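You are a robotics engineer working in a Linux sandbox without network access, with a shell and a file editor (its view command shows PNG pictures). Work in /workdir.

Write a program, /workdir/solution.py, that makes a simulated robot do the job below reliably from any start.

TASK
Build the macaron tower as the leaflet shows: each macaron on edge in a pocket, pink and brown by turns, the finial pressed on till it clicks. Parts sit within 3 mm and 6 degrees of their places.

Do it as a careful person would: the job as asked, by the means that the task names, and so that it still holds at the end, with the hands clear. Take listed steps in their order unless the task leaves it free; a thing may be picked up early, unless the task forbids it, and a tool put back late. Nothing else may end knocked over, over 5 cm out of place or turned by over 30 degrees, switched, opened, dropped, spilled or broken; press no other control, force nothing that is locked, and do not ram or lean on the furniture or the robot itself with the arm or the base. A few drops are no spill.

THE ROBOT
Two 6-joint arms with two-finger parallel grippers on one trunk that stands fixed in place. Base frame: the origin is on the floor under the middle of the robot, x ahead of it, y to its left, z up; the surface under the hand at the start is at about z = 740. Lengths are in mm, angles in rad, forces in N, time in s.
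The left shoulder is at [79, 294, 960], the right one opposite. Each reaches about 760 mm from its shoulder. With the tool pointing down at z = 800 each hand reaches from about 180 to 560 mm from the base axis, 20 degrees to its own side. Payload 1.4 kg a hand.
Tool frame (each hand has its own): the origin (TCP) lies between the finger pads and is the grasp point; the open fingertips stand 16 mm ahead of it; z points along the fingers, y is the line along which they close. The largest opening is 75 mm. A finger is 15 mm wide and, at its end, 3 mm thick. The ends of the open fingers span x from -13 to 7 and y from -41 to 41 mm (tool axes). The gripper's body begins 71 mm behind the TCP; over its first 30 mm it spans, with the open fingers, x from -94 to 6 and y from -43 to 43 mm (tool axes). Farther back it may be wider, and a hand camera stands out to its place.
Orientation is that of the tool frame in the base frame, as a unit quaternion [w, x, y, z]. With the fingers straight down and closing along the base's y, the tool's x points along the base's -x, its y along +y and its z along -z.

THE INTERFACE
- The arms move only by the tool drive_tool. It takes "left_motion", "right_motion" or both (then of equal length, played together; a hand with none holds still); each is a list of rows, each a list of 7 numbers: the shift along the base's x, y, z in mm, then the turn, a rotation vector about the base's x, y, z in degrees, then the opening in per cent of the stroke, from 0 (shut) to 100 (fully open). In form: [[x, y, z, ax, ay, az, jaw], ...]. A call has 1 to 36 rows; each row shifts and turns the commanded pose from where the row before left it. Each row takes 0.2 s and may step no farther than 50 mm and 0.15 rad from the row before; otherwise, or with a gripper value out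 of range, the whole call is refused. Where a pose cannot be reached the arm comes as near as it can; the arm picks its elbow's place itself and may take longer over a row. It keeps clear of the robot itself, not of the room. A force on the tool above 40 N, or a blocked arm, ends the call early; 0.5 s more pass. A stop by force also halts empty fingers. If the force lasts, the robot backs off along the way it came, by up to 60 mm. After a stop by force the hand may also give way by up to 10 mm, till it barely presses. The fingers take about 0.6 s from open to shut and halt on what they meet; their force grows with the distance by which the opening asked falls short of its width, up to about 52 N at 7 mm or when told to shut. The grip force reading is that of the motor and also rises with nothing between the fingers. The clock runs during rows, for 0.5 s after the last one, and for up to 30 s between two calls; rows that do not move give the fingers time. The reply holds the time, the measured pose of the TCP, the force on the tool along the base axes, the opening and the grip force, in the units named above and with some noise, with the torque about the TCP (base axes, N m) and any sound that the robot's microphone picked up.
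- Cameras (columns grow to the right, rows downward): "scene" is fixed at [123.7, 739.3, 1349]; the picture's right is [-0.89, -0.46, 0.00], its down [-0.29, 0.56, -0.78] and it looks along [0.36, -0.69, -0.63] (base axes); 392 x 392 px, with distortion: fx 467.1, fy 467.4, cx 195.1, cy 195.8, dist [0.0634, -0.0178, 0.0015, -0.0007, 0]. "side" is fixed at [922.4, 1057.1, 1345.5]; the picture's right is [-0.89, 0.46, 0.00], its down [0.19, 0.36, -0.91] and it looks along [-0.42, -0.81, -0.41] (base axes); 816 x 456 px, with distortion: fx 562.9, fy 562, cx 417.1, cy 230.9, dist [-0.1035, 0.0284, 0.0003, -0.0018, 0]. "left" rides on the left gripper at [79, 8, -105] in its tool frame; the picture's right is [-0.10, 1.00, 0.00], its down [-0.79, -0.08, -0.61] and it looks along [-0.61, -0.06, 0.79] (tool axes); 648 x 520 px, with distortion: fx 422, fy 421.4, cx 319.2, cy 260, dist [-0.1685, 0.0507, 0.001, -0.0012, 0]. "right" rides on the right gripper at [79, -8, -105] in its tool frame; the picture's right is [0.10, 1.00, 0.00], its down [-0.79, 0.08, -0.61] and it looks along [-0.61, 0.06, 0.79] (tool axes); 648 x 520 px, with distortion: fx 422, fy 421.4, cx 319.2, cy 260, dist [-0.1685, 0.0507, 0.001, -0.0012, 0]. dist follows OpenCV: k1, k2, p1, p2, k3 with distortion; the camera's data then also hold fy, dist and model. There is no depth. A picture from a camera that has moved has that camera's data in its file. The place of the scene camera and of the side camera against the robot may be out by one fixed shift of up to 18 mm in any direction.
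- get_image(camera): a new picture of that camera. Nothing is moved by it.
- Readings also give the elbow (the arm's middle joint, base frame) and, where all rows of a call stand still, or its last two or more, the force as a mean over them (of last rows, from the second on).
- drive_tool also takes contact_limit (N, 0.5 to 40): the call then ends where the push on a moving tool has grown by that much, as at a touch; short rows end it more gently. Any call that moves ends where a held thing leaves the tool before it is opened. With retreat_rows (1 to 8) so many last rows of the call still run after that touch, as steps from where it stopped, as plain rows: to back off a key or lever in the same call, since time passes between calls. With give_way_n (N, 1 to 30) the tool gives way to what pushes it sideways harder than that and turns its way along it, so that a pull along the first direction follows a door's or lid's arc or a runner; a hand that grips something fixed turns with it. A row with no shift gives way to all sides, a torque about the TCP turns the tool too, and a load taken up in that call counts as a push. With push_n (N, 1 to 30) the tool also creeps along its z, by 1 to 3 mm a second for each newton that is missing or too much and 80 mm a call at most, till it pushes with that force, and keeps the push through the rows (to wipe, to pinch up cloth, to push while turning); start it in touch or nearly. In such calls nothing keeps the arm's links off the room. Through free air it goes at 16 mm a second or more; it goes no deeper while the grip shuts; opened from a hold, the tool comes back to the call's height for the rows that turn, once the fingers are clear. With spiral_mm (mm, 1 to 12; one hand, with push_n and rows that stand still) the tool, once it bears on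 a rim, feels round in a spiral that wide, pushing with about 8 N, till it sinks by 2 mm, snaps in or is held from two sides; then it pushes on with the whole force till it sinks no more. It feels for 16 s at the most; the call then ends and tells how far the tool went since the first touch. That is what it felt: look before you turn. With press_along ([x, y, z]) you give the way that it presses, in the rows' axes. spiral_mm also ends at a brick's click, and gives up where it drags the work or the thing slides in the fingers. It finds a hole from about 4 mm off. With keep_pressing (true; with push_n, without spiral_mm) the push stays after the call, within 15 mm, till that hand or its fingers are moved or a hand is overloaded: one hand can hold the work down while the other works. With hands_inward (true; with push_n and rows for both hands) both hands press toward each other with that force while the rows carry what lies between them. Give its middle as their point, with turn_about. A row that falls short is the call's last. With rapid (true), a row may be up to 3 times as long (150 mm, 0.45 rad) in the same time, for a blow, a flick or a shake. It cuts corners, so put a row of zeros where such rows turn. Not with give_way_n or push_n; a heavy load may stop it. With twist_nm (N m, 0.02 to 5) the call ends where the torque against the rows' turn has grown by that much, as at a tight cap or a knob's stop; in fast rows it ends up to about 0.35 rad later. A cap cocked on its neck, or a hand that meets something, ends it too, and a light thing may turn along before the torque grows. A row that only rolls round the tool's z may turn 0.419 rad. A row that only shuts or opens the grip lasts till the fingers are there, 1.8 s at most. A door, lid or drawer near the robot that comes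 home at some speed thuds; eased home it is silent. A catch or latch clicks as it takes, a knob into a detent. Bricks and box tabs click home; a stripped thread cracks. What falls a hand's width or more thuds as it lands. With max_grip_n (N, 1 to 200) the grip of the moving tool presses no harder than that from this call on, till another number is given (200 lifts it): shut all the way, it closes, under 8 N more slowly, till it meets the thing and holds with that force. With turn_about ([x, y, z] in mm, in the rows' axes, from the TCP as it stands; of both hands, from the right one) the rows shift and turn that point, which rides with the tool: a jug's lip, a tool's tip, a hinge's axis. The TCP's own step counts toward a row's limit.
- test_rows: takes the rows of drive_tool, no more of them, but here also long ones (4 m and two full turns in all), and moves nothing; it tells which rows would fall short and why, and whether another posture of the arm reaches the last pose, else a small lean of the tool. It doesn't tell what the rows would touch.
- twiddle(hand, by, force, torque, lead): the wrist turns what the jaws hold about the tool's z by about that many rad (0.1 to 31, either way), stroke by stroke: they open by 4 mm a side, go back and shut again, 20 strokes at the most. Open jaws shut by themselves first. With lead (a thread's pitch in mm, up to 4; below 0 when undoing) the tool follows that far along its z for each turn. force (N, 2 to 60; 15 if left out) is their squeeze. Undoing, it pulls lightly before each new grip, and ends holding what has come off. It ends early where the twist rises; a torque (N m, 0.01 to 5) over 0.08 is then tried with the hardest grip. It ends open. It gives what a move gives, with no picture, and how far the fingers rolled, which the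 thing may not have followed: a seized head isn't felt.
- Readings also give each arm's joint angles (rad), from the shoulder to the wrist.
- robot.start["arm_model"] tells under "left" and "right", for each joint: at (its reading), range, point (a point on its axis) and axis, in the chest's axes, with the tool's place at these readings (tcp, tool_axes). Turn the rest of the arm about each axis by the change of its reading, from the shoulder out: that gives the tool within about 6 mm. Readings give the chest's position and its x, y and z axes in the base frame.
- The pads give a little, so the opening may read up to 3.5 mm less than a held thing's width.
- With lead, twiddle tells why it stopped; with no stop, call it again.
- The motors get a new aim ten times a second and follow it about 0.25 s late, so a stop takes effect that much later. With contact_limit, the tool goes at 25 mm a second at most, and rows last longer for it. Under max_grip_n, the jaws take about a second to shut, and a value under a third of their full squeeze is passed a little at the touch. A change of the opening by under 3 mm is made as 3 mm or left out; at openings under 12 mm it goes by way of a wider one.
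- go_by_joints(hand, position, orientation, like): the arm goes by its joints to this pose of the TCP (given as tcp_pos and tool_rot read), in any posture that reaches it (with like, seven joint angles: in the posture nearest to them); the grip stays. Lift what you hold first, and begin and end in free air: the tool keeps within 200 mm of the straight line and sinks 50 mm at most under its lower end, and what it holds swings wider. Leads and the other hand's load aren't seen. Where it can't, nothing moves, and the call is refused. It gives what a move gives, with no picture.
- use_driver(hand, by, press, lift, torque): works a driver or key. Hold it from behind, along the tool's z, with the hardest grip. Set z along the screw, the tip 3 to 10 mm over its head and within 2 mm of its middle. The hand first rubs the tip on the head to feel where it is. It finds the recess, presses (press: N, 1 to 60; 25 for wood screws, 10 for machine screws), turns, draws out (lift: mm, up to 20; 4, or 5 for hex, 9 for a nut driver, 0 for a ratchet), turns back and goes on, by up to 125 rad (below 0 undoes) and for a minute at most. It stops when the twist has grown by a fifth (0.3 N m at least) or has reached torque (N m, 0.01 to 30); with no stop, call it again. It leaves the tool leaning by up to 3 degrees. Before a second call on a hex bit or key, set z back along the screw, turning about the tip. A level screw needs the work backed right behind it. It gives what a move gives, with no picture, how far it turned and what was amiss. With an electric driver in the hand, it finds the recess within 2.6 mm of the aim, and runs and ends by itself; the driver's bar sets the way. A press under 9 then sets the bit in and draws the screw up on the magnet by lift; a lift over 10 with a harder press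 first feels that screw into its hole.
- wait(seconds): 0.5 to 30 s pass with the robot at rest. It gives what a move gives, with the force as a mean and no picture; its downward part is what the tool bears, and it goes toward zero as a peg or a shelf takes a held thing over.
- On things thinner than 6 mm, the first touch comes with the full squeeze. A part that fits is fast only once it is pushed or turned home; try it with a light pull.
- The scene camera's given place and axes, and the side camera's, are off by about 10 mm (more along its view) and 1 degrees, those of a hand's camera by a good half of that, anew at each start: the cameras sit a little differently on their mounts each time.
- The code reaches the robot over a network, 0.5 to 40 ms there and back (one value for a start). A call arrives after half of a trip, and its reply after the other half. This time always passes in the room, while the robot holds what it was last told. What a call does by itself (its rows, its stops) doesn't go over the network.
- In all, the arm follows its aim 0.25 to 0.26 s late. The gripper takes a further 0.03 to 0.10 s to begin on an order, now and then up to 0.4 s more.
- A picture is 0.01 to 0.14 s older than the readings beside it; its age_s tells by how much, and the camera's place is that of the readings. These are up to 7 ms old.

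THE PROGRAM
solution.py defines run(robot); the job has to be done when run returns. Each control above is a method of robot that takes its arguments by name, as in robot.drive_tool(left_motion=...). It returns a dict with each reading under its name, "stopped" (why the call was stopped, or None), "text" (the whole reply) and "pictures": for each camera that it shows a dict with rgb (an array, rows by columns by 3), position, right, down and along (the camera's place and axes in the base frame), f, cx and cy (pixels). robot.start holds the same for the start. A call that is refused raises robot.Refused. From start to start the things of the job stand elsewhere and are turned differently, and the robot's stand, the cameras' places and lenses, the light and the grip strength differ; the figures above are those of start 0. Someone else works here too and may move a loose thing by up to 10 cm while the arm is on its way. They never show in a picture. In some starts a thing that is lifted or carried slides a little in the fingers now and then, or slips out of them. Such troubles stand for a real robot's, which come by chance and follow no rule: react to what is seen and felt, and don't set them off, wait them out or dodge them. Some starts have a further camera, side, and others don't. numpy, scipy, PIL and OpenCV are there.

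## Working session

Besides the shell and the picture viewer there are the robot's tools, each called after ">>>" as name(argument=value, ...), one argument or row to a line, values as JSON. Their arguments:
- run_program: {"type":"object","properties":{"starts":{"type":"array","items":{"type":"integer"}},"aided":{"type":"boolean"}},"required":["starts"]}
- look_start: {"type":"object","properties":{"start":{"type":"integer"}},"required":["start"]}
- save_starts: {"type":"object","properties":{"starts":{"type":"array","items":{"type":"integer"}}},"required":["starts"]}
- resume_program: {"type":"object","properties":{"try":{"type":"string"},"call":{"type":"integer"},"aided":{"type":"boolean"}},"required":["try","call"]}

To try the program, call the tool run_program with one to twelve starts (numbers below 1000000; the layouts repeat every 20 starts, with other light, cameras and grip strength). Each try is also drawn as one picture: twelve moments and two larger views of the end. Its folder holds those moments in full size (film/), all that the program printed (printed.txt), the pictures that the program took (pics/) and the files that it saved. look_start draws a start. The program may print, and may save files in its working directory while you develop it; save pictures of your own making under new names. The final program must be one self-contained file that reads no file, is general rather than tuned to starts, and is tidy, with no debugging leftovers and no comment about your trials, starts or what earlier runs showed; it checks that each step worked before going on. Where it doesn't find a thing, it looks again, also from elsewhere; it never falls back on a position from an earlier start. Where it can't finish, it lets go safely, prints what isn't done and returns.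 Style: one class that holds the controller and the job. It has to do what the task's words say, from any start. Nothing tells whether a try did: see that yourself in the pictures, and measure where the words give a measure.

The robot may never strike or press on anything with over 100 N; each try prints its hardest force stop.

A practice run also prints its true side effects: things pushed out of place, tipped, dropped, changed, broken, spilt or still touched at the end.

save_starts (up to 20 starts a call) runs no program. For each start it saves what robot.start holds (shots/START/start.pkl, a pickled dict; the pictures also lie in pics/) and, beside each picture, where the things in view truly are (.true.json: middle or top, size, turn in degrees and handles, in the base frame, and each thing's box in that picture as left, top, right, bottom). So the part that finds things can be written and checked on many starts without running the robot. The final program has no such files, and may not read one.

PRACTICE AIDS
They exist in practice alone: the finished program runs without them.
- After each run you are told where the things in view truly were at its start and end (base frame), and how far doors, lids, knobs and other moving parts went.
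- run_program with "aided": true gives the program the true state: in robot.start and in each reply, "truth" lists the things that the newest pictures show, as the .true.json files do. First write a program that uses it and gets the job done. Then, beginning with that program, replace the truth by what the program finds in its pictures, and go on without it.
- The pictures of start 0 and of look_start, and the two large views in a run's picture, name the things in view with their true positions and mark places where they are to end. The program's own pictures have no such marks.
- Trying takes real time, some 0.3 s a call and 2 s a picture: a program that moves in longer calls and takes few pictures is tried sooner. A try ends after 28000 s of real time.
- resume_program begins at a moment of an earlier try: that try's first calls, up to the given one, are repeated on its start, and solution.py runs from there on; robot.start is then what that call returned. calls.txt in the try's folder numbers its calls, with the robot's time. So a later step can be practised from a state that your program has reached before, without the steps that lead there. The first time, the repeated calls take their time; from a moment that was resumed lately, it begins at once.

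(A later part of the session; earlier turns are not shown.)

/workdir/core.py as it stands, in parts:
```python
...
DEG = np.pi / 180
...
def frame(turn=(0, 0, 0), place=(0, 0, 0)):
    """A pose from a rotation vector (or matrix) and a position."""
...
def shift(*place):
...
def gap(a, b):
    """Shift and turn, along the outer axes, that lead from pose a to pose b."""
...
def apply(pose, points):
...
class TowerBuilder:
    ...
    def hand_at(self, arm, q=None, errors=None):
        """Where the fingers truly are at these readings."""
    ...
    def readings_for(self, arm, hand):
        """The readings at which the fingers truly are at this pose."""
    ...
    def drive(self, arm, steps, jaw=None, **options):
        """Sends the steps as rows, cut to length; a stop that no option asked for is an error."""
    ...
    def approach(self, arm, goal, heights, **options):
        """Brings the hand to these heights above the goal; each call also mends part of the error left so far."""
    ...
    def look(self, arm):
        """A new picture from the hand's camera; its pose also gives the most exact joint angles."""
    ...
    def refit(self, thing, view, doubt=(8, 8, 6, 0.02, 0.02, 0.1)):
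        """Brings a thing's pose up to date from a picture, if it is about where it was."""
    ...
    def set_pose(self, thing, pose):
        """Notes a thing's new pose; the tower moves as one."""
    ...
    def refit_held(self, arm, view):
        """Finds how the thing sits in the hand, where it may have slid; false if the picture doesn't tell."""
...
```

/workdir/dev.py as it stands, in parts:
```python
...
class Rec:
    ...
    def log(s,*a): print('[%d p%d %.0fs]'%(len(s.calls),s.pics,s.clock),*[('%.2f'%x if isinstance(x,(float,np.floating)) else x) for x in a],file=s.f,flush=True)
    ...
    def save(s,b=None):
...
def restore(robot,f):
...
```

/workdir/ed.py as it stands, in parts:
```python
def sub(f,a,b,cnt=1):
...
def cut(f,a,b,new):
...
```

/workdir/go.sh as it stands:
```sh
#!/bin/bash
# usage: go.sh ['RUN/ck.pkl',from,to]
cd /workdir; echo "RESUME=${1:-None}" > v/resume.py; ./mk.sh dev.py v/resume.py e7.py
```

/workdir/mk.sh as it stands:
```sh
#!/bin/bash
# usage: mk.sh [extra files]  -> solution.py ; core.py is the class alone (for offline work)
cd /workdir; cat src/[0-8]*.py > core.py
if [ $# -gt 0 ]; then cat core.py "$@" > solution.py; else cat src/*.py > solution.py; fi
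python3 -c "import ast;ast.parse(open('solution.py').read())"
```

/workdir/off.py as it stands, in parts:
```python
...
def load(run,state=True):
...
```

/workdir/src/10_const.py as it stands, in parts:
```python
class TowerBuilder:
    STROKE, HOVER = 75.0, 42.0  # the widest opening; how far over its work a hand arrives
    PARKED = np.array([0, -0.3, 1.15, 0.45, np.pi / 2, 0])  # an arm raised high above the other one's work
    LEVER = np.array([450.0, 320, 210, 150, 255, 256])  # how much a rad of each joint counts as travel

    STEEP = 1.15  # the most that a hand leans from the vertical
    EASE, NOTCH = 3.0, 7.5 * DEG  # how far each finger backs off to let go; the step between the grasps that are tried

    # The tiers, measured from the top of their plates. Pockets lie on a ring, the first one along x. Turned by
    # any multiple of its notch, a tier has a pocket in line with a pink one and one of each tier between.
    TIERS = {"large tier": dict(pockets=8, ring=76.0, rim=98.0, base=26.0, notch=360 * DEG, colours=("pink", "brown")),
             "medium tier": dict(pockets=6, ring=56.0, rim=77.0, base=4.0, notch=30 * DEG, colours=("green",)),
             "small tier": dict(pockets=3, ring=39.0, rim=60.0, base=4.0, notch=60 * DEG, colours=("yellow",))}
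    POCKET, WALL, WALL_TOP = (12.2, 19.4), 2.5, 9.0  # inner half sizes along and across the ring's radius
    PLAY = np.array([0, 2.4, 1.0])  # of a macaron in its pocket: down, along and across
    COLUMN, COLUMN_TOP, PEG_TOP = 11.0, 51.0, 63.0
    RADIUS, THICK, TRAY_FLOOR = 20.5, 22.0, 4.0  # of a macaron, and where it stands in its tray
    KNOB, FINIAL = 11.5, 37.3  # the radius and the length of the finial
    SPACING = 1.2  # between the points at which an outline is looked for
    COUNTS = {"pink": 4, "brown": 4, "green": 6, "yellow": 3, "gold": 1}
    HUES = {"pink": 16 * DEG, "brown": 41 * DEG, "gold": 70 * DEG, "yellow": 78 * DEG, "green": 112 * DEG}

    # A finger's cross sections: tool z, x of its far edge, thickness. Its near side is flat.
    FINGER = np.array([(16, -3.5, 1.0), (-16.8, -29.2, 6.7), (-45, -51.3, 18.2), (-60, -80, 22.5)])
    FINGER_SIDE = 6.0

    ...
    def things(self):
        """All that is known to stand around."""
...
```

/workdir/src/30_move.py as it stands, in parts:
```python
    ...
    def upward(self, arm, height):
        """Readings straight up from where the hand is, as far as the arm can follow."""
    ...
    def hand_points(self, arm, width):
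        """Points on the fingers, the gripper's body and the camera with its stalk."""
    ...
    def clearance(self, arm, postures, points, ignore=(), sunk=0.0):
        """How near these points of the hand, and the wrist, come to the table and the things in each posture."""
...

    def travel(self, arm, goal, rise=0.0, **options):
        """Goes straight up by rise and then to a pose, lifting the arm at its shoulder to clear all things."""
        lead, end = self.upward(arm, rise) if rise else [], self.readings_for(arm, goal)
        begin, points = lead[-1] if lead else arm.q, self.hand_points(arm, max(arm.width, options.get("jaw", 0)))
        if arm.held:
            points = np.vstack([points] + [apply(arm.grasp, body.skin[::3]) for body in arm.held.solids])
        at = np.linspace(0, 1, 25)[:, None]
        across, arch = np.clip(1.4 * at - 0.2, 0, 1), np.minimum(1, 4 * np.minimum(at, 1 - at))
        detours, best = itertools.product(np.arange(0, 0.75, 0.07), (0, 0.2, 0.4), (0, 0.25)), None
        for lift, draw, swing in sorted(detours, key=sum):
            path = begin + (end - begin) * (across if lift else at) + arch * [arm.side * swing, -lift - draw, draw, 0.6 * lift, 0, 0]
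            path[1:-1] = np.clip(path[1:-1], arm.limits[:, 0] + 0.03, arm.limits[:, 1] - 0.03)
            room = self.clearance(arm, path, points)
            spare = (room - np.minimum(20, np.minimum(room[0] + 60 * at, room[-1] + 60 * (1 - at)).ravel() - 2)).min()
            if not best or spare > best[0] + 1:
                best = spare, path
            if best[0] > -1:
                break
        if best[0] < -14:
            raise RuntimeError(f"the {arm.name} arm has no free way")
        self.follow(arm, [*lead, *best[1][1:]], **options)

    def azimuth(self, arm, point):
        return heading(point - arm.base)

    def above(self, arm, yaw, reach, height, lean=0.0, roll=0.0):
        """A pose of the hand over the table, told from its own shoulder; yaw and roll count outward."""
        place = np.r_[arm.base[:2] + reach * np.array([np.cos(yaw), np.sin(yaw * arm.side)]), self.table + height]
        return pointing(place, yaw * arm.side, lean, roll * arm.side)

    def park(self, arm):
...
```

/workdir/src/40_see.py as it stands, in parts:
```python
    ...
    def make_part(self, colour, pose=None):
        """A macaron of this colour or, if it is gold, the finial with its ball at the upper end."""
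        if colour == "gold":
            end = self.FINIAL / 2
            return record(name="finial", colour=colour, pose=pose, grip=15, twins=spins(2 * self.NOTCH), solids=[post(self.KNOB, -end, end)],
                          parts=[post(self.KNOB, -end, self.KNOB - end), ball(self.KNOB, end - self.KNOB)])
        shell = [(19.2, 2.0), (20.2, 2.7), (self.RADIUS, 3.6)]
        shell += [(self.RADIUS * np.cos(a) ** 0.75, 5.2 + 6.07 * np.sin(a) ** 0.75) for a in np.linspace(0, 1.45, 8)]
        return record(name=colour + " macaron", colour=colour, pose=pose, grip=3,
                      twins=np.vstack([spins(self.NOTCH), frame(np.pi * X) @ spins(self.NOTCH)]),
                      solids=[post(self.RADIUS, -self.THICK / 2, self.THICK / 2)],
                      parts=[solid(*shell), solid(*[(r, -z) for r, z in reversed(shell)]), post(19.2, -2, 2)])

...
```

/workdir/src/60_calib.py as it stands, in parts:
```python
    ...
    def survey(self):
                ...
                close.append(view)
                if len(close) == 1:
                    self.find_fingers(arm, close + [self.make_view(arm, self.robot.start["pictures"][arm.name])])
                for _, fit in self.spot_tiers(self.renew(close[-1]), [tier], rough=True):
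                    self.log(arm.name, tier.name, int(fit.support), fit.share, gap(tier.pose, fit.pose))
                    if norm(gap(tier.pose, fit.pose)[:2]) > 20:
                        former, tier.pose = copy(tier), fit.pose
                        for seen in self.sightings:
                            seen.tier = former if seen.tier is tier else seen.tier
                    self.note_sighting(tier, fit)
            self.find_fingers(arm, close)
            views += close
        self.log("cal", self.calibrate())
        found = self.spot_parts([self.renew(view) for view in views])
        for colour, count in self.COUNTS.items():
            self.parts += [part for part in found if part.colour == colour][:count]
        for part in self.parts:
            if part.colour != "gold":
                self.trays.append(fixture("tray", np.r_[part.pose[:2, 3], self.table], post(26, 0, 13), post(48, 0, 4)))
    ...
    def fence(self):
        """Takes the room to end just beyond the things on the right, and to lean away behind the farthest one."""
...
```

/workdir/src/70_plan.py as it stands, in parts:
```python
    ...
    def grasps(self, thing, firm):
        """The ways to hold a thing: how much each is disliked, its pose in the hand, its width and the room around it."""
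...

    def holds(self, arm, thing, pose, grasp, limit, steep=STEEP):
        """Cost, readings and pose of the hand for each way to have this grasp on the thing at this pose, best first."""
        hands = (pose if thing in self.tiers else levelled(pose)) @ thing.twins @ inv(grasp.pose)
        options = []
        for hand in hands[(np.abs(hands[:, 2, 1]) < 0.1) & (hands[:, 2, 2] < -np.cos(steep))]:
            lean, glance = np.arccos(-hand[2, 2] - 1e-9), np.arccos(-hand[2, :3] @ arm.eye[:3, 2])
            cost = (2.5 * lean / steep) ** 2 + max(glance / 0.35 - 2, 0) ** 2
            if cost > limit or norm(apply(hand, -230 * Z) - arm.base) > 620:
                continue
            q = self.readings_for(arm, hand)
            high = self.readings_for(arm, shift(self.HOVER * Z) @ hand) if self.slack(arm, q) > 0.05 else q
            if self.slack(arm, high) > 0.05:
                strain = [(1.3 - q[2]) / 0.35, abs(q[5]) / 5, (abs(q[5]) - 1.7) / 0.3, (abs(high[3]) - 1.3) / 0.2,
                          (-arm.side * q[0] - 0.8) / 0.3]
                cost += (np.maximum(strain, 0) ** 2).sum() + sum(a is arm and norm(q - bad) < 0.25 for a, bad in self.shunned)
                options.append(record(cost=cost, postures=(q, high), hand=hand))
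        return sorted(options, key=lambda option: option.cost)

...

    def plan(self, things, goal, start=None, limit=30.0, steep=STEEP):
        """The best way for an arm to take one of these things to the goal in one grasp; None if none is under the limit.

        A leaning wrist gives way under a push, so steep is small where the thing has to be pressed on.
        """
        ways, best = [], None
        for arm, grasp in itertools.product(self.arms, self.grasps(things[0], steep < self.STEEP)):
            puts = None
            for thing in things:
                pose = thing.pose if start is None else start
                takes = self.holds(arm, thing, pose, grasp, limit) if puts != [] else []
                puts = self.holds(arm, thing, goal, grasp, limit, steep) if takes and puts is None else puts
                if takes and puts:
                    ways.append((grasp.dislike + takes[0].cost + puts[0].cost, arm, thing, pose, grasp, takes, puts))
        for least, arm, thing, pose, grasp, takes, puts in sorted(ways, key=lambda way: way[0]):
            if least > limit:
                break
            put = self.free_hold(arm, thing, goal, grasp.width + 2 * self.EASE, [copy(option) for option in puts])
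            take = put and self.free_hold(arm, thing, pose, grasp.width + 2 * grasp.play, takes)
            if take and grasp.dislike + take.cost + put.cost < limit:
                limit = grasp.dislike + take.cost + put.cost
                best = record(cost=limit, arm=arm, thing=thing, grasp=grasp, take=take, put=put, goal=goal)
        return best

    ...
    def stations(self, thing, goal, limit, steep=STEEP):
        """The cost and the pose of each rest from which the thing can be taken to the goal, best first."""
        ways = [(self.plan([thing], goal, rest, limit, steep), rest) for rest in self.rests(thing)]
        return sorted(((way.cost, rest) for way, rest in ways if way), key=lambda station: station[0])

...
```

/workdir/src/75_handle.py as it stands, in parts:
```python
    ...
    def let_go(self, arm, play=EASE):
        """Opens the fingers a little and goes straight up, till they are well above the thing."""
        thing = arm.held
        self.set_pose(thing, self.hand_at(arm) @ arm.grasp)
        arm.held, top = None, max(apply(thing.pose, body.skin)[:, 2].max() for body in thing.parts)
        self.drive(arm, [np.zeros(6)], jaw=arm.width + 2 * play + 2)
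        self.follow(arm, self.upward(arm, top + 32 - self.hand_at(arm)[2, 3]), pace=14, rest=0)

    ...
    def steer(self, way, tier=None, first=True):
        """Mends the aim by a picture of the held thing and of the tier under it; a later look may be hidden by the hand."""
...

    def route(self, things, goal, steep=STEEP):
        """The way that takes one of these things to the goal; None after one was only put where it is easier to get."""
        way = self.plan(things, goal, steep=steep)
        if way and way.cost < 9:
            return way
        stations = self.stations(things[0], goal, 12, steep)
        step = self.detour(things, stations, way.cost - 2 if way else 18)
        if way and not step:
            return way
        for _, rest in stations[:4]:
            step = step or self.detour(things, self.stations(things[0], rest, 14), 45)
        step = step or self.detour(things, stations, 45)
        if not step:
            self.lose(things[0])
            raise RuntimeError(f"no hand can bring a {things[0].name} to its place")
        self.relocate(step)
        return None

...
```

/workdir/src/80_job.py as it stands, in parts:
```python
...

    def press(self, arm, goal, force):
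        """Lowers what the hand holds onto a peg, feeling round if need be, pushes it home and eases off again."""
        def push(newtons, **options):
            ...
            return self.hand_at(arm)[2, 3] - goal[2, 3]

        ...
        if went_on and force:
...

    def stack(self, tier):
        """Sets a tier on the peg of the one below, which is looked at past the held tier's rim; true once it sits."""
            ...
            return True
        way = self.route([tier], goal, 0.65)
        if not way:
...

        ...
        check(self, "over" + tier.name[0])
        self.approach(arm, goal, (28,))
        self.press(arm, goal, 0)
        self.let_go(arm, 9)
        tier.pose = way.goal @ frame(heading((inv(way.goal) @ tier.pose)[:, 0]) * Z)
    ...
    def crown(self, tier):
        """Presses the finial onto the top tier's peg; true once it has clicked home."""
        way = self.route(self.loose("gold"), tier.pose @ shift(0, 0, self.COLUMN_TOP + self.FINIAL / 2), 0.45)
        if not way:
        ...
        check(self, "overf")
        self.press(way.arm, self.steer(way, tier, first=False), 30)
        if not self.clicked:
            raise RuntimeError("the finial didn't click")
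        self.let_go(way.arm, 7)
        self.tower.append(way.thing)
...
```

```bash
cd /workdir && cat > /tmp/e1.py <<'E'
from ed import *
cut('src/30_move.py','    def travel(self','    def azimuth(self','''    def travel(self, arm, goal, rise=0.0, **options):
        """Goes straight up by rise and then to a pose, lifting and swinging the arm at its shoulder to clear all things."""
        lead, end = self.upward(arm, rise) if rise else [], self.readings_for(arm, goal)
        begin, points = lead[-1] if lead else arm.q, self.hand_points(arm, max(arm.width, options.get("jaw", 0)))
        if arm.held:
            points = np.vstack([points] + [apply(arm.grasp, body.skin[::3]) for body in arm.held.solids])

        def spare(path):
            """The room beyond a margin that grows from both ends of the path; nearly touching counts tenfold."""
            room = self.clearance(arm, path, points)
            gone = np.r_[0, np.cumsum(norm(np.diff(path, axis=0) * self.LEVER, axis=1))]
            margin = np.minimum(22, np.minimum(room[0] + 0.2 * gone, room[-1] + 0.2 * (gone[-1] - gone)) - 2)
            return (room - margin).min() + 10 * min(0, room.min() - min(5, room[0] - 3, room[-1] - 3))

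        at = np.linspace(0, 1, 121)[:, None]
        across, arch = np.clip(1.4 * at - 0.2, 0, 1), np.minimum(1, 4 * np.minimum(at, 1 - at))
        detours, best = itertools.product(np.arange(0, 0.75, 0.07), (0, 0.2, 0.4), (0, 0.25, -0.2, -0.4)), (-22, None)
        for lift, draw, swing in sorted(detours, key=lambda detour: np.abs(detour).sum()):
            path = begin + (end - begin) * (across if lift else at) + arch * [arm.side * swing, -lift - draw, draw, 0.6 * lift, 0, 0]
            path[1:-1] = np.clip(path[1:-1], np.minimum(arm.limits[:, 0] + 0.03, np.minimum(begin, end)),
                                 np.maximum(arm.limits[:, 1] - 0.03, np.maximum(begin, end)))
            if spare(path[::8]) > best[0] + 1:
                best = max(best, (spare(path), path), key=lambda rated: rated[0])
            if best[0] > -1:
                break
        if best[1] is None:
            raise RuntimeError(f"the {arm.name} arm has no free way")
        self.follow(arm, [*lead, *best[1][1:]], **options)

''')
sub('src/60_calib.py','''                            seen.tier = former if seen.tier is tier else seen.tier
''','''                            seen.tier = former if seen.tier is tier else seen.tier
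                        self.fence()
''')
sub('src/10_const.py','11.0, 51.0, 63.0','11.0, 52.0, 64.0')
sub('src/10_const.py','KNOB, FINIAL = 11.5, 37.3','KNOB, FINIAL = 11.75, 38.2')
E
python3 /tmp/e1.py 2>&1 || PYTHONPATH=/workdir python3 /tmp/e1.py; ./go.sh; cat t41.py | head -20
cat > t48.py <<'E'
from off import *
import time
def fake(b):
    def follow(arm,path,**k):
        pts=b.hand_points(arm,arm.width); r=b.clearance(arm,path[::4],pts); print(len(path),r.round().astype(int)); print(np.array(path)[[0,30,60,90,-1]])
    b.follow=follow
for r in ['024_start7','024_start10']:
    b=load(r); fake(b); t=time.time(); b.park(b.right); print(time.time()-t)
E
python3 t48.py
```

```text
from t24 import *
from dbg import draw
import glob
def state(run,n,tag='overf'):
    b=ck(f'runs/{run}/ck_{tag}_{n}.pkl'); start,calls,_=pickle.load(open(f'runs/{run}/rec.pkl','rb')); b.calls=calls; b.robot=types.SimpleNamespace(start=start); return b
def circ(r,z,n=40): return np.array([(r*np.cos(a),r*np.sin(a),z) for a in np.linspace(0,2*np.pi,n,endpoint=False)])
if __name__=='__main__':
  ims=[]
  for run,n in [(x.split(':')[0],int(x.split(':')[1])) for x in sys.argv[1:]]:
    b=state(run,n); v=getview(b,n); arm=v.arm; S=b.tiers[2]
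    b.refit(S,v); b.refit_held(arm,v); F=b.hand_at(arm)@arm.grasp
    s=4; im=draw(b,v,v.rgb,apply(S.pose,np.vstack([circ(11,51),circ(11,0),circ(6,51,20),circ(6,63,20),circ(60,0,120)])),(0,0,255),s)
    e=b.outline(v,arm.held,F); draw(b,v,v.rgb,e[0],(0,255,0),s,im); draw(b,v,v.rgb,apply(F,circ(11.5,-18.65+11.5)),(255,0,0),s,im)
    c=(b.project(v,apply(S.pose,[0,0,55]))*s).astype(int); im=im[max(c[1]-380,0):c[1]+520,c[0]-250:c[0]+250]; im=cv2.copyMakeBorder(im,900-len(im),0,0,0,0); ims.append(im)
    print('finial in tier',(inv(S.pose)@F)[:3,2:].T)
  cv2.imwrite('v/a.jpg',np.hstack(ims))
120 [ 30  39  25  29 167 186 205 224 244 265 285 306 327 348 370 392 414 428 439 449 460 471 481 492 502 513 524 506 508  88]
[[-0.03  1.04  0.76  1.27  1.87  1.29]
 [ 0.17  0.7   0.86  1.06  1.8   0.96]
 [ 0.18  0.36  0.96  0.86  1.72  0.64]
 [ 0.18  0.03  1.06  0.65  1.64  0.31]
 [-0.   -0.3   1.15  0.45  1.57  0.  ]]
0.14257168769836426
120 [ 30  56  37  42 130 144 165 184 200 259 280 301 323 345 367 389 401 413 424 436 447 458 469 481 492  88  78  69  61  54]
[[ 0.04  1.04  0.78  1.17  1.74  0.91]
 [ 0.22  0.7   0.88  0.99  1.7   0.68]
 [ 0.22  0.36  0.97  0.81  1.65  0.45]
 [ 0.2   0.03  1.06  0.62  1.61  0.22]
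 [-0.   -0.3   1.15  0.45  1.57  0.  ]]
0.1263115406036377
```

```bash
cd /workdir && grep -h -E "pressed|snap" runs/024_start{0,1,3,4,9,15}/log.txt | grep -v "pressed 1 " | cut -c1-150; cat t45.py
```

```text
[245 p61 428s] pressed 7 [-0.4   1.48  9.36  0.36 -0.54 -0.01] [0.1, -5.3, 11.1] 21.00
[246 p61 431s] pressed 10 [ 1.21  2.64 -1.71  0.52 -1.33 -0.37] [0.5, -1.9, 4.5] 21.00
[394 p91 665s] pressed 7 [-1.92  3.06 12.45  1.64  0.75 -0.17] [7.0, 2.1, 8.8] 21.00
[395 p91 682s] pressed 10 [ 3.74 -1.52 11.61  3.74  2.58  0.2 ] [-2.0, 0.3, 6.1] 21.00
[419 p93 725s] pressed 7 [-0.17 -0.77  0.87  0.3   0.32  0.11] [6.6, 7.4, 2.5] 21.00
[540 p117 938s] pressed 7 [ 2.13  0.11  5.55 -0.07 -1.06  0.02] [2.5, 4.8, 8.7] 23.00
[541 p117 940s] pressed 30 [ 9.53 -1.59  0.72  0.09 -4.87 -0.29] [-5.2, 1.4, 23.6] 23.00
[569 p120 994s] pressed 7 [ 2.55 -0.93  3.6  -0.31 -0.78  0.43] [1.2, 3.8, 6.9] 22.40
[570 p120 995s] pressed 30 [ 8.42 -3.57 -0.72 -1.26 -4.75  0.15] [-5.4, -1.1, 23.4] 22.40
[597 p123 1040s] pressed 7 [-0.41  3.28  6.6   1.47 -0.21 -0.17] [5.6, 3.5, 5.9] 22.70
[598 p123 1057s] pressed 10 [ 5.29  6.93  4.95  1.39  1.48 -0.67] [-4.1, -3.8, 9.0] 22.70
[599 p123 1058s] pressed 30 [ 1.59 14.39  1.8   5.41  2.38  0.53] [-1.6, -5.5, 23.7] 22.70
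[626 p126 1105s] pressed 7 [ 3.46 -1.53  6.32 -0.78 -0.93 -0.31] [3.8, 5.3, 9.5] 23.00
[627 p126 1121s] pressed 10 [ 9.7  -0.98  4.43 -1.66 -1.46 -0.94] [-3.2, 5.4, 16.2] 23.00
[628 p126 1123s] pressed 30 [15.39 -5.92  0.26 -2.76 -4.17 -1.1 ] [-5.4, 1.2, 24.8] 23.00
[654 p129 1160s] pressed 7 [ 4.68  0.97  8.94  0.24 -1.74 -0.12] [0.9, 3.5, 8.4] 22.70
[655 p129 1176s] pressed 10 [11.4   1.24  7.42 -1.22 -1.89 -1.02] [-3.9, 3.3, 13.1] 22.70
[656 p129 1178s] pressed 30 [17.18 -0.58  2.32 -1.72 -4.76 -1.01] [-8.0, -1.9, 24.7] 22.70
[750 p156 1504s] pressed 7 [-1.1  10.37 20.05  3.91  0.73  0.33] [4.9, 1.4, 12.3] 22.70
[751 p156 1510s] pressed 10 [ 2.09 11.88 16.76  3.47  1.36  0.76] [6.6, 3.3, 7.0] 22.70
[777 p159 1550s] pressed 7 [-1.65 -1.19  5.39  0.03  0.09 -0.31] [4.7, 5.5, 11.1] 23.00
[778 p159 1551s] TEXT ['heard: snap']
[778 p159 1551s] pressed 30 [-3.86 -2.94 -0.4   0.63 -0.37 -0.35] [-0.8, -2.6, 25.0] 23.00
[309 p86 570s] pressed 7 [0.26 0.51 2.58 0.28 0.36 0.01] [-0.2, -0.5, 1.4] 21.10
[472 p117 833s] pressed 7 [-0.11 -0.58  0.81  0.09 -0.23 -0.34] [0.3, 0.1, 1.7] 20.70
[590 p140 1040s] pressed 7 [ 1.89 -0.37  4.21 -0.13 -0.44  0.2 ] [4.6, 3.9, 5.2] 22.40
[591 p140 1042s] TEXT ['heard: snap']
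[591 p140 1042s] pressed 30 [ 5.93 -4.87 -2.36 -1.38 -3.18  0.18] [-3.9, 0.5, 23.3] 22.60
[244 p61 422s] pressed 7 [ 0.06 -0.4   1.6   0.15  0.15 -0.16] [4.1, -0.9, 6.2] 21.00
[392 p91 644s] pressed 7 [ 1.    0.54  1.5   0.12 -0.18  0.39] [6.2, 7.3, 1.1] 21.00
[532 p119 907s] pressed 7 [-1.   -4.24 16.17 -1.79 -0.13  0.11] [4.3, 0.0, 8.2] 22.40
[533 p119 912s] pressed 10 [-0.19 -7.32  6.32 -3.38 -0.5  -0.02] [-0.1, 0.6, 3.1] 22.40
[534 p119 913s] pressed 30 [ -3.81 -13.5    1.88  -6.75  -0.08   0.14] [-1.1, 3.8, 24.0] 22.40
[561 p122 958s] pressed 7 [ 0.36  0.89  4.62  0.01 -0.61  0.16] [3.0, -4.5, 8.3] 23.10
[562 p122 959s] TEXT ['heard: snap']
[562 p122 959s] pressed 30 [ 4.25  6.67 -1.78  1.74 -3.18  0.11] [-5.1, -0.8, 23.1] 22.80
[251 p62 450s] pressed 7 [-0.16  1.    0.27  0.38  0.02  0.17] [0.0, 0.4, 2.1] 21.10
[400 p91 707s] pressed 7 [ 0.95 -0.54  2.08  0.12 -0.22  0.15] [-0.9, -0.4, 1.8] 20.80
[526 p117 974s] pressed 7 [ 0.4   5.58 16.37  1.67 -0.26  0.08] [5.1, 2.0, 7.5] 23.10
[527 p117 990s] pressed 10 [ 5.86  6.69 14.19  4.97 -1.12  0.24] [-0.1, 1.9, 12.4] 23.10
[554 p120 1035s] pressed 7 [ 2.88 -0.93  5.29 -0.64 -1.51 -0.03] [3.3, 3.6, 10.3] 22.40
[555 p120 1036s] pressed 30 [ 4.32 -3.81 -1.42 -1.31 -3.1  -0.05] [-4.4, 1.7, 25.8] 22.40
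[582 p123 1084s] pressed 7 [ 0.35 -0.72 15.31 -0.01 -0.44  0.21] [3.6, 2.4, 9.1] 23.10
[583 p123 1101s] pressed 10 [ 0.52  6.08 14.36  1.31 -2.55  0.45] [-3.6, -2.8, 11.1] 23.10
[609 p126 1135s] pressed 7 [-1.16 -0.15 15.95  0.24 -0.11 -0.19] [1.7, 0.9, 7.7] 22.80
[610 p126 1152s] pressed 10 [ 3.48  0.61 14.93  0.7  -2.06 -0.15] [-6.6, -3.8, 11.4] 22.80
[636 p129 1186s] pressed 7 [ 0.56  0.14  5.14 -0.18 -0.13 -0.11] [4.6, 2.7, 11.0] 22.40
[637 p129 1188s] TEXT ['heard: snap']
[637 p129 1188s] pressed 30 [-2.54 -1.68 -0.65  0.   -0.31 -0.11] [-1.9, -2.5, 25.6] 22.40
[244 p60 419s] pressed 7 [-2.22 -0.12 11.6  -1.47  0.59 -0.19] [5.3, 2.1, 11.4] 21.00
[245 p60 431s] pressed 10 [ 1.74  2.7   0.81 -5.88  2.46 -0.44] [0.5, 0.3, 2.4] 21.00
[388 p88 652s] pressed 7 [ 0.36 -1.14  2.12 -0.4   0.12  0.07] [4.2, 7.4, 2.7] 21.00
[495 p110 816s] pressed 7 [ 3.17 -0.94 15.86 -0.24 -1.38  0.39] [3.4, 4.9, 9.6] 22.80
[496 p110 833s] pressed 10 [ 9.13 -4.61 14.82 -1.04 -3.91 -0.54] [2.4, 3.7, 12.6] 22.80
[524 p113 891s] pressed 7 [ 0.52  4.3   5.13  1.45 -0.41 -0.04] [5.3, 1.0, 10.7] 23.10
[525 p113 893s] TEXT ['heard: snap']
[525 p113 893s] pressed 30 [-2.24  4.6  -1.99  2.97 -0.06 -0.47] [0.0, -5.5, 25.1] 22.80
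[243 p61 412s] pressed 7 [ 0.18  0.72  1.81  0.19 -0.07 -0.14] [-2.1, 2.6, 0.8] 20.80
[387 p90 619s] pressed 7 [-1.96  3.68 12.77  1.95  0.71  0.19] [4.4, 1.7, 8.6] 20.80
[388 p90 636s] pressed 10 [ 6.72  2.25 11.91  3.43  2.11  0.55] [-1.1, -0.3, 11.0] 20.80
[412 p92 678s] pressed 7 [-0.44 -1.04  0.59 -0.15  0.26 -0.12] [6.9, 8.3, 2.8] 20.80
[564 p122 971s] pressed 7 [-0.05 -0.42  5.03 -0.33 -0.2  -0.27] [5.1, -1.6, 9.5] 22.40
[565 p122 972s] TEXT ['heard: snap']
[565 p122 972s] pressed 30 [-4.47 -0.31 -1.27 -1.28  0.3  -0.15] [0.3, 3.4, 26.6] 22.40
import re,glob,numpy as np,sys
np.set_printoptions(precision=1,suppress=True,linewidth=200)
for f in sorted(glob.glob('runs/%s*/log.txt'%sys.argv[1])):
    L=open(f).read().split('\n'); snap=False
    for k,l in enumerate(L):
        if ' WAY ' in l: way=l; snap=False
        if 'snap' in l: snap=True
        if 'pressed 7' in l: p7=l
        m=re.search(r'pressed (30|2\d) \[([^\]]*)\] \[([^\]]*)\]',l)
        if m:
            q=np.array(re.findall(r'\[([^\]]*)\]',way)[3].split(),float); e=np.array(m[2].split(),float); e7=np.array(re.findall(r'\[([^\]]*)\]',p7)[1].split(),float)
            c,sn=np.cos(q[0]),np.sin(q[0]); R=np.array([[c,sn],[-sn,c]])
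            print(f[5:-8],way.split()[4][0],'SNAP' if snap else '----','fwd %.0f side %.0f roll %.1f'%(np.degrees(np.pi-q[1:4].sum()),np.degrees(q[4]-np.pi/2),q[5]),'q3 %.2f'%q[2],'h %.1f'%e[2],'lat',R@e[:2],'rot',R@e[3:5],'F',m[3],'| at7',R@e7[:2],R@e7[3:5],'%.1f'%e7[2])
```

```bash
cd /workdir && ls runs/024_start0/ck_* runs/024_start3/ck_* | xargs -n1 basename | tr '\n' ' '; python3 t45.py 024; cat > /tmp/e2.py <<'E'
from ed import *
cut('src/80_job.py','    def press(self','    def stack(self','''    def push(self, arm, goal, force, step=np.zeros(6)):
        """Presses straight down with this force while making a step; tells how far above the goal the hand stays."""
        self.drive(arm, [step / 2] * 2 + [np.zeros(6)] * 2, push_n=force, press_along=[0, 0, -1])
        self.log("pressed", force, gap(goal, self.hand_at(arm)) * np.repeat([1, 1 / DEG], 3), self.reply[arm.name + "_wrist_force"], arm.width)
        return self.hand_at(arm)[2, 3] - goal[2, 3]

    def put_on_peg(self, way, tier=None):
        """Lowers what the hand holds onto a peg; where it only stands on the peg's top, tries again a little aside."""
        arm, self.clicked = way.arm, False
        for far, turn in [(0, 0), (0, 0), *itertools.product((2.7, 4.5), (0, 3, 1, 4, 2, 5))]:
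            goal = shift(apply(frame(turn * np.pi / 3 * Z), far * X)) @ self.steer(way, tier, first=False)
            self.approach(arm, goal, (20, 16, 13, 11))
            if self.push(arm, goal, 7) < 6.5 or self.clicked:
                return goal
            self.push(arm, goal, 1)
            self.approach(arm, goal, (19, 25))
        raise RuntimeError(f"the {way.thing.name} doesn't go onto the peg")

    def click_home(self, arm, goal):
        """Pushes harder and harder, setting the hand straight again as it gives way, and eases off after the click."""
        mended = np.zeros(6)
        for force in (15, 22, 30, 30, 30, 30):
            if not self.clicked:
                step = gap(self.hand_at(arm), goal) * [0.7, 0.7, 0, 0.7, 0.7, 0]
                mended += step
                self.push(arm, goal, force, step)
        self.push(arm, goal, 1, -mended)
        if not self.clicked:
            raise RuntimeError("the finial didn't click")

''')
sub('src/80_job.py','''        self.approach(arm, goal, (28,))
        self.press(arm, goal, 0)
''','''        self.approach(arm, goal, (32, 26))
        self.push(arm, self.put_on_peg(way), 1)
''')
cut('src/80_job.py','        self.press(way.arm, self.steer(way, tier, first=False), 30)','        self.let_go(way.arm, 7)','''        self.click_home(way.arm, self.put_on_peg(way, tier))
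''')
sub('src/75_handle.py','top + 32','top + 45')
sub('src/45_outline.py' if 'shell = [' in open('src/45_outline.py').read() else 'src/40_see.py','''        shell = [(19.2, 2.0), (20.2, 2.7), (self.RADIUS, 3.6)]
        shell += [(self.RADIUS * np.cos(a) ** 0.75, 5.2 + 6.07 * np.sin(a) ** 0.75) for a in np.linspace(0, 1.45, 8)]''','''        shell = [(19.3, 2.0), (20.3, 2.7), (20.6, 3.6)]
        shell += [(20.6 * np.cos(a) ** 0.75, 5.2 + 6.1 * np.sin(a) ** 0.75) for a in np.linspace(0, 1.45, 8)]''')
E
PYTHONPATH=/workdir python3 /tmp/e2.py; ./go.sh; cat sh.py
```

```text
ck_centre_60.pkl ck_crown_781.pkl ck_large_230.pkl ck_last_788.pkl ck_medium_379.pkl ck_overf_535.pkl ck_overf_564.pkl ck_overf_592.pkl ck_overf_621.pkl ck_overf_649.pkl ck_overf_745.pkl ck_overf_772.pkl ck_overm_240.pkl ck_overs_389.pkl ck_overs_414.pkl ck_small_488.pkl ck_stackm_250.pkl ck_stacks_423.pkl ck_survey_49.pkl ck_centre_60.pkl ck_crown_565.pkl ck_large_228.pkl ck_last_571.pkl ck_medium_377.pkl ck_overf_527.pkl ck_overf_556.pkl ck_overm_239.pkl ck_overs_387.pkl ck_small_462.pkl ck_stackm_248.pkl ck_stacks_396.pkl ck_survey_49.pkl 024_start0 r ---- fwd 5 side 15 roll -2.0 q3 1.21 h 0.7 lat [ 4.3 -8.7] rot [-3.9 -2.9] F -5.2, 1.4, 23.6 | at7 [ 1.3 -1.7] [-0.9 -0.6] 5.5
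024_start0 r ---- fwd 5 side 22 roll -1.8 q3 1.19 h -0.7 lat [ 1.6 -9. ] rot [-4.7 -1.6] F -5.4, -1.1, 23.4 | at7 [ 0.6 -2.6] [-0.8 -0.2] 3.6
024_start0 r ---- fwd 4 side -14 roll 1.9 q3 1.16 h 1.8 lat [ 9.5 10.9] rot [ 5.8 -1.1] F -1.6, -5.5, 23.7 | at7 [1.5 2.9] [ 1.1 -1. ] 6.6
024_start0 r ---- fwd 4 side 16 roll -1.9 q3 1.15 h 0.3 lat [  4. -16.] rot [-5.  -0.1] F -5.4, 1.2, 24.8 | at7 [ 0.7 -3.7] [-1.2  0.1] 6.3
024_start0 r ---- fwd 9 side 22 roll -2.0 q3 1.37 h 2.3 lat [  8.9 -14.7] rot [-4.9 -1.2] F -8.0, -1.9, 24.7 | at7 [ 3.4 -3.4] [-1.3 -1.2] 8.9
024_start0 r SNAP fwd 14 side -1 roll -0.1 q3 0.95 h -0.4 lat [-4.8  0.6] rot [ 0.2 -0.7] F -0.8, -2.6, 25.0 | at7 [-2.   0.3] [0.1 0. ] 5.4
024_start1 r SNAP fwd 2 side 9 roll -1.9 q3 1.41 h -2.4 lat [ 1.3 -7.6] rot [-3.1 -1.5] F -3.9, 0.5, 23.3 | at7 [ 1.2 -1.5] [-0.4 -0.2] 4.2
024_start15 l SNAP fwd 2 side -2 roll 1.6 q3 1.35 h -1.3 lat [-3.9  2.2] rot [-0.9  1. ] F 0.3, 3.4, 26.6 | at7 [-0.3 -0.3] [-0.4  0. ] 5.0
024_start3 l ---- fwd 1 side -9 roll 1.7 q3 1.28 h 1.9 lat [ -8.4 -11.2] rot [-6.3  2.4] F -1.1, 3.8, 24.0 | at7 [-2.5 -3.6] [-1.7  0.5] 16.2
024_start3 l SNAP fwd 1 side 7 roll -1.8 q3 1.27 h -1.8 lat [7.5 2.6] rot [-0.6 -3.6] F -5.1, -0.8, 23.1 | at7 [0.8 0.5] [-0.4 -0.5] 4.6
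024_start4 r ---- fwd 2 side 5 roll -1.9 q3 1.36 h -1.4 lat [ 0.8 -5.7] rot [-3.  -1.5] F -4.4, 1.7, 25.8 | at7 [ 1.6 -2.6] [-1.5 -0.7] 5.3
024_start4 r SNAP fwd 14 side -2 roll -0.1 q3 1.27 h -0.7 lat [-3. -0.] rot [-0.2 -0.3] F -1.9, -2.5, 25.6 | at7 [ 0.5 -0.2] [-0.2 -0. ] 5.1
024_start9 r SNAP fwd 5 side -8 roll 2.0 q3 1.18 h -2.0 lat [0.5 5.1] rot [ 2.5 -1.6] F 0.0, -5.5, 25.1 | at7 [2.7 3.4] [ 1.  -1.1] 5.1
# sh.py RUN cols scale call... : montage of the pictures taken at these calls
import sys,pickle,cv2,numpy as np
run=sys.argv[1];cols=int(sys.argv[2]);sc=float(sys.argv[3])
start,calls,_=pickle.load(open(f'/workdir/runs/{run}/rec.pkl','rb')); ims=[]
for c in sys.argv[4:]:
    for n,p in calls[int(c)-1][2]['pictures'].items():
        im=cv2.resize(cv2.imdecode(p['png'],1)[...,::-1].copy(),None,fx=sc,fy=sc,interpolation=cv2.INTER_AREA); cv2.putText(im,c+n[0],(3,14),0,0.5,(0,255,255),1); ims.append(im)
h=max(i.shape[0] for i in ims);w=max(i.shape[1] for i in ims); M=np.zeros(((len(ims)+cols-1)//cols*h,cols*w,3),np.uint8)
for k,i in enumerate(ims): M[k//cols*h:k//cols*h+i.shape[0],k%cols*w:k%cols*w+i.shape[1]]=i
cv2.imwrite('/workdir/v/a.jpg',M)
```

```bash
cd /workdir && cat > e8.py <<'E'
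def run(robot):
    R,b=restore(robot,'024_start0/ck_overf_535.pkl')
    try:
        way=b.way; S=b.tiers[2]
        push=b.push
        def p2(arm,goal,force,step=np.zeros(6)):
            h=push(arm,goal,force,step)
            if force>1:
                v=b.look(arm); P=S.pose; b.refit(S,v); S2=S.pose; b.set_pose(S,P); g=arm.grasp; b.refit_held(arm,v); F=b.hand_at(arm)@arm.grasp; arm.grasp=g
                o=inv(S2)@F; b.log('REL',(S2[:3,:3]@o[:3,3]),(F[:3,2]-S2[:3,2])/DEG,'q',arm.q)
            return h
        b.push=p2
        b.click_home(way.arm,b.put_on_peg(way,S))
        b.let_go(way.arm,7); b.look(way.arm)
        print('BUILT')
    except Exception: b.log(traceback.format_exc()); print('EXC')
    finally: R.save(b)
E
./mk.sh dev.py e8.py
```

```text
(no output)
```

>>> resume_program(
  try="024_start0",
  call=535,
)

```text
start 0: the program ran to its end; ended at 949 s after 20 calls; force stops 0; side effects: mac finial is still touched; picture: runs/025_start0/film.png
truly, at the start (base frame, mm): large tier middle [477.0, 40.0, 785.0], turned -105.0 degrees; pink macaron middle [314.0, 231.0, 765.0], turned -102.0 degrees; brown macaron middle [369.0, 219.0, 765.0], turned -102.0 degrees; pink macaron middle [328.0, 295.0, 765.0], turned -102.0 degrees; brown macaron middle [383.0, 283.0, 765.0], turned -102.0 degrees; pink macaron middle [342.0, 360.0, 765.0], turned -102.0 degrees; brown macaron middle [397.0, 348.0, 765.0], turned -102.0 degrees; pink macaron middle [356.0, 424.0, 765.0], turned -102.0 degrees; brown macaron middle [410.0, 413.0, 765.0], turned -102.0 degrees; medium tier middle [599.0, 363.0, 774.0], turned 167.0 degrees; green macaron middle [356.0, -264.0, 765.0], turned -91.0 degrees; green macaron middle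 [358.0, -198.0, 765.0], turned -91.0 degrees; green macaron middle [360.0, -132.0, 765.0], turned -91.0 degrees; green macaron middle [300.0, -263.0, 765.0], turned -91.0 degrees; green macaron middle [302.0, -197.0, 765.0], turned -91.0 degrees; green macaron middle [304.0, -131.0, 765.0], turned -91.0 degrees
truly, at the end (base frame, mm): large tier middle [391.0, 33.0, 785.0], turned -109.0 degrees; pink macaron middle [323.0, 0.0, 787.0], turned -64.0 degrees; brown macaron middle [367.0, -39.0, 787.0], turned -19.0 degrees; pink macaron middle [357.0, 101.0, 787.0], turned -154.0 degrees; brown macaron middle [320.0, 59.0, 787.0], turned 71.0 degrees; pink macaron middle [459.0, 65.0, 787.0], turned 116.0 degrees; brown macaron middle [462.0, 7.0, 787.0], turned -109.0 degrees; pink macaron middle [426.0, -33.0, 787.0], turned 26.0 degrees; brown macaron middle [416.0, 105.0, 787.0], turned 161.0 degrees; medium tier middle [395.0, 33.0, 853.0], turned 143.0 degrees; green macaron middle [363.0, -13.0, 849.0], turned 142.0 degrees; green macaron middle [418.0, -17.0, 841.0], turned -157.0 degrees; green macaron middle [428.0, 77.0, 839.0], turned -39.0 degrees; green macaron middle [340.0, 42.0, 851.0], turned -97.0 degrees; green macaron middle [374.0, 86.0, 846.0], turned -157.0 degrees; green macaron middle [448.0, 26.0, 837.0], turned -97.0 degrees
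EXC
```

```bash
cd /workdir && cut -c1-200 runs/025_start0/log.txt | grep -v -E "refit|held"; python3 -c "
import pickle
s,c,_=pickle.load(open('runs/025_start0/rec.pkl','rb')); print([i+1 for i,x in enumerate(c) if x[0]=='get_image'])"
```

```text
[6 p1 939s] pressed 7 [ 4.03  0.3   5.3  -0.07 -1.58 -0.17] [1.3, 3.6, 9.8] 23.00
[7 p2 939s] REL [ 4.57  0.11 75.78] [-4.25 -0.58  0.11] q [ 0.94  0.6   1.22  1.19  1.87 -2.  ]
[8 p2 940s] pressed 15 [ 2.43 -1.16  3.54  0.33 -1.96 -0.1 ] [-1.6, 3.3, 15.8] 23.00
[9 p3 940s] REL [ 4.25 -0.43 75.52] [-4.84 -0.44  0.12] q [ 0.94  0.59  1.25  1.16  1.87 -2.  ]
[10 p3 942s] pressed 22 [ 4.14 -0.45  1.94 -0.17 -2.48 -0.18] [-4.6, -1.8, 22.7] 23.00
[11 p4 942s] REL [ 4.93  0.19 75.39] [-2.16 -0.19  0.03] q [ 0.94  0.6   1.25  1.16  1.88 -2.  ]
[12 p4 944s] pressed 30 [ 5.86 -1.66 -3.9  -0.63 -2.56 -0.25] [-5.9, -2.0, 24.4] 23.00
[13 p5 944s] REL [ 5.52  0.09 74.09] [ 0.18 -0.37 -0.01] q [ 0.94  0.6   1.26  1.14  1.89 -2.  ]
[14 p5 945s] pressed 30 [ 7.14 -0.98 -6.13 -0.64 -2.8  -0.38] [-1.5, 0.2, 28.7] 23.00
[15 p6 945s] REL [ 6.57  1.51 72.73] [ 1.38 -1.02 -0.05] q [ 0.94  0.61  1.26  1.14  1.89 -2.  ]
[16 p6 946s] pressed 30 [ 7.32 -1.7  -6.79 -0.41 -2.71 -0.34] [-4.0, 1.2, 29.3] 23.00
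[17 p7 946s] REL [ 6.65  1.24 70.69] [ 1.43 -1.24 -0.07] q [ 0.94  0.61  1.27  1.13  1.89 -2.  ]
[18 p7 948s] pressed 30 [ 6.87 -1.43 -7.17 -0.45 -2.24 -0.46] [-1.7, 0.2, 30.6] 23.00
[19 p8 948s] REL [ 7.2   1.24 71.07] [ 2.42 -1.02 -0.11] q [ 0.94  0.61  1.26  1.14  1.88 -2.  ]
[20 p8 950s] pressed 1 [11.    0.94  2.4   0.3  -4.61 -0.57] [-5.2, -4.9, 8.3] 23.00
[20 p8 950s] Traceback (most recent call last):
  File "solution.py", line 1493, in run
    b.click_home(way.arm,b.put_on_peg(way,S))
    ~~~~~~~~~~~~^^^^^^^^^^^^^^^^^^^^^^^^^^^^^
  File "solution.py", line 1350, in click_home
    raise RuntimeError("the finial didn't click")
RuntimeError: the finial didn't click

[1, 7, 9, 11, 13, 15, 17, 19]
```

View /workdir/runs/025_start0/film.png

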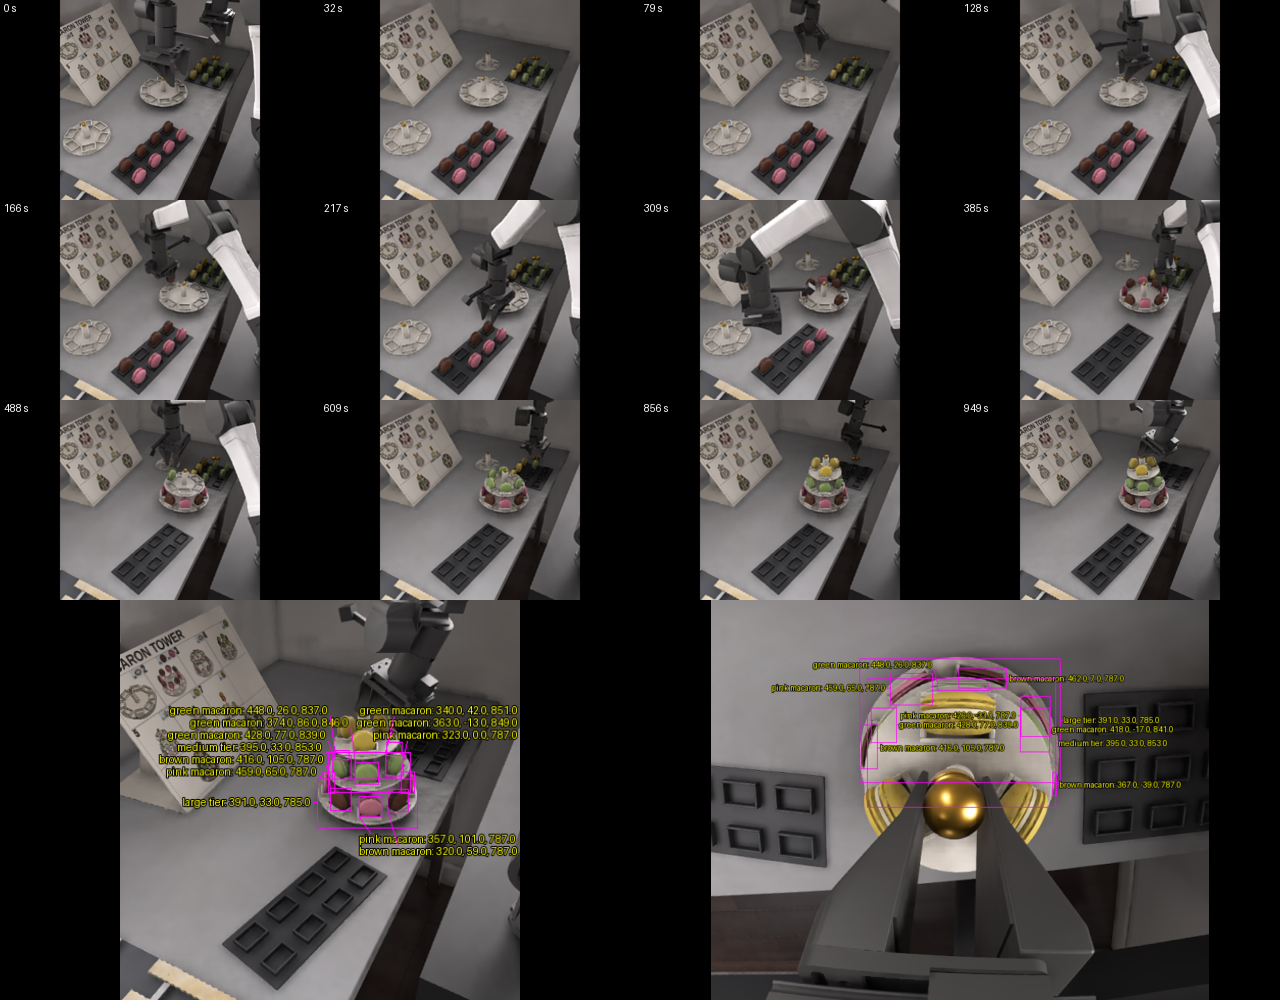

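```bash
cd /workdir; cat t30.py; cat > /tmp/e3.py <<'E'
from ed import *
import re
f='src/70_plan.py'
sub(f,'''    def holds(self, arm, thing, pose, grasp, limit, steep=STEEP):
        """Cost, readings and pose of the hand for each way to have this grasp on the thing at this pose, best first."""
''','''    def holds(self, arm, thing, pose, grasp, limit, push=0):
        """Cost, readings and pose of the hand for each way to have this grasp on the thing at this pose, best first.

        Under a push of so many N a leaning wrist gives way, most of all sideways.
        """
        steep = np.interp(push, (0, self.FEEL, self.PRESS), (1.15, 0.65, 0.45))
''')
sub(f,'''(-arm.side * q[0] - 0.8) / 0.3]''','''(-arm.side * q[0] - 0.8) / 0.3, push * abs(q[4] - np.pi / 2) / 1.6]''')
sub(f,'''limit=30.0, steep=STEEP):
        """The best way for an arm to take one of these things to the goal in one grasp; None if none is under the limit.

        A leaning wrist gives way under a push, so steep is small where the thing has to be pressed on.
        """''','''limit=30.0, push=0):
        """The best way for an arm to take one of these things to the goal in one grasp; None if none is under the limit."""''')
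sub(f,'self.grasps(things[0], steep < self.STEEP)','self.grasps(things[0], firm=push > 0)')
sub(f,'grasp, limit, steep) if takes','grasp, limit, push) if takes')
sub(f,'limit, steep=STEEP):','limit, push=0):')
sub(f,'rest, limit, steep), rest)','rest, limit, push), rest)')
f='src/75_handle.py'
sub(f,'goal, steep=STEEP):','goal, push=0):')
sub(f,'goal, steep=steep)','goal, push=push)')
sub(f,'goal, 12, steep)','goal, 12, push)')
f='src/80_job.py'
sub(f,'self.route([tier], goal, 0.65)','self.route([tier], goal, self.FEEL)')
sub(f,'self.FINIAL / 2), 0.45)','self.FINIAL / 2), self.PRESS)')
sub(f,'self.push(arm, goal, 7) < 6.5','self.push(arm, goal, self.FEEL) < 7')
cut(f,'        mended = np.zeros(6)','        if not self.clicked:\n            raise RuntimeError("the finial','''        for force in (self.PRESS / 2, self.PRESS, self.PRESS, self.PRESS):
            if not self.clicked:
                self.push(arm, goal, force, gap(self.hand_at(arm), goal) * [0.7, 0.7, 0, 0.7, 0.7, 0])
        self.push(arm, goal, 1)
''')
sub('src/10_const.py' if 'STEEP = ' in open('src/10_const.py').read() else 'src/00_head.py','''    STEEP = 1.15  # the most that a hand leans from the vertical
''','''    FEEL, PRESS = 7, 30  # the pushes in N that set a part on its peg and that click the finial home
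''')
E
PYTHONPATH=/workdir python3 /tmp/e3.py; grep -n -i steep src/*; ./go.sh
```

```text
from t24 import *
import glob
def show(w): return '%s%.0f w%.0f d%.1f %.0f/%.0f'%(w.arm.name[0],w.cost,w.grasp.width,w.grasp.dislike,np.arccos(-w.take.hand[2,2]-1e-9)/DEG,np.arccos(-w.put.hand[2,2]-1e-9)/DEG)+('B' if w.take.blind else '')
def solve(b,F):
    S=b.tiers[2]; goal=S.pose@shift(0,0,b.COLUMN_TOP+b.FINIAL/2); out=[]; t=time.time()
    def rel(w): out.append(show(w)+' @%.0f,%.0f'%tuple(w.goal[:2,3])); w.thing.pose=w.goal
    b.relocate=rel; b.lose=lambda t:0
    for k in range(5):
        try: w=b.route([F],goal,0.45)
        except RuntimeError as e: out.append('FAIL'); break
        if w: out.append(show(w)); break
    return ' | '.join(out)+' t%.0f'%(time.time()-t)
if __name__=='__main__':
  for r in sys.argv[1:]:
    f=glob.glob(f'runs/{r}/ck_small*')[0]; b=ck(f); F=b.of_colour('gold')[0]; P=F.pose.copy(); print(r,P[:3,3],P[:3,2],b.tiers[0].pose[:2,3])
    for yaw in range(0,360,30):
        F.pose=lying(np.r_[P[:2,3],b.table+11.5],heading(P[:3,2])+yaw*DEG); print(' ',yaw,solve(b,F),flush=True)
src/70_plan.py:30:        steep = np.interp(push, (0, self.FEEL, self.PRESS), (1.15, 0.65, 0.45))
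src/70_plan.py:33:        for hand in hands[(np.abs(hands[:, 2, 1]) < 0.1) & (hands[:, 2, 2] < -np.cos(steep))]:
src/70_plan.py:35:            cost = (2.5 * lean / steep) ** 2 + max(glance / 0.35 - 2, 0) ** 2
```

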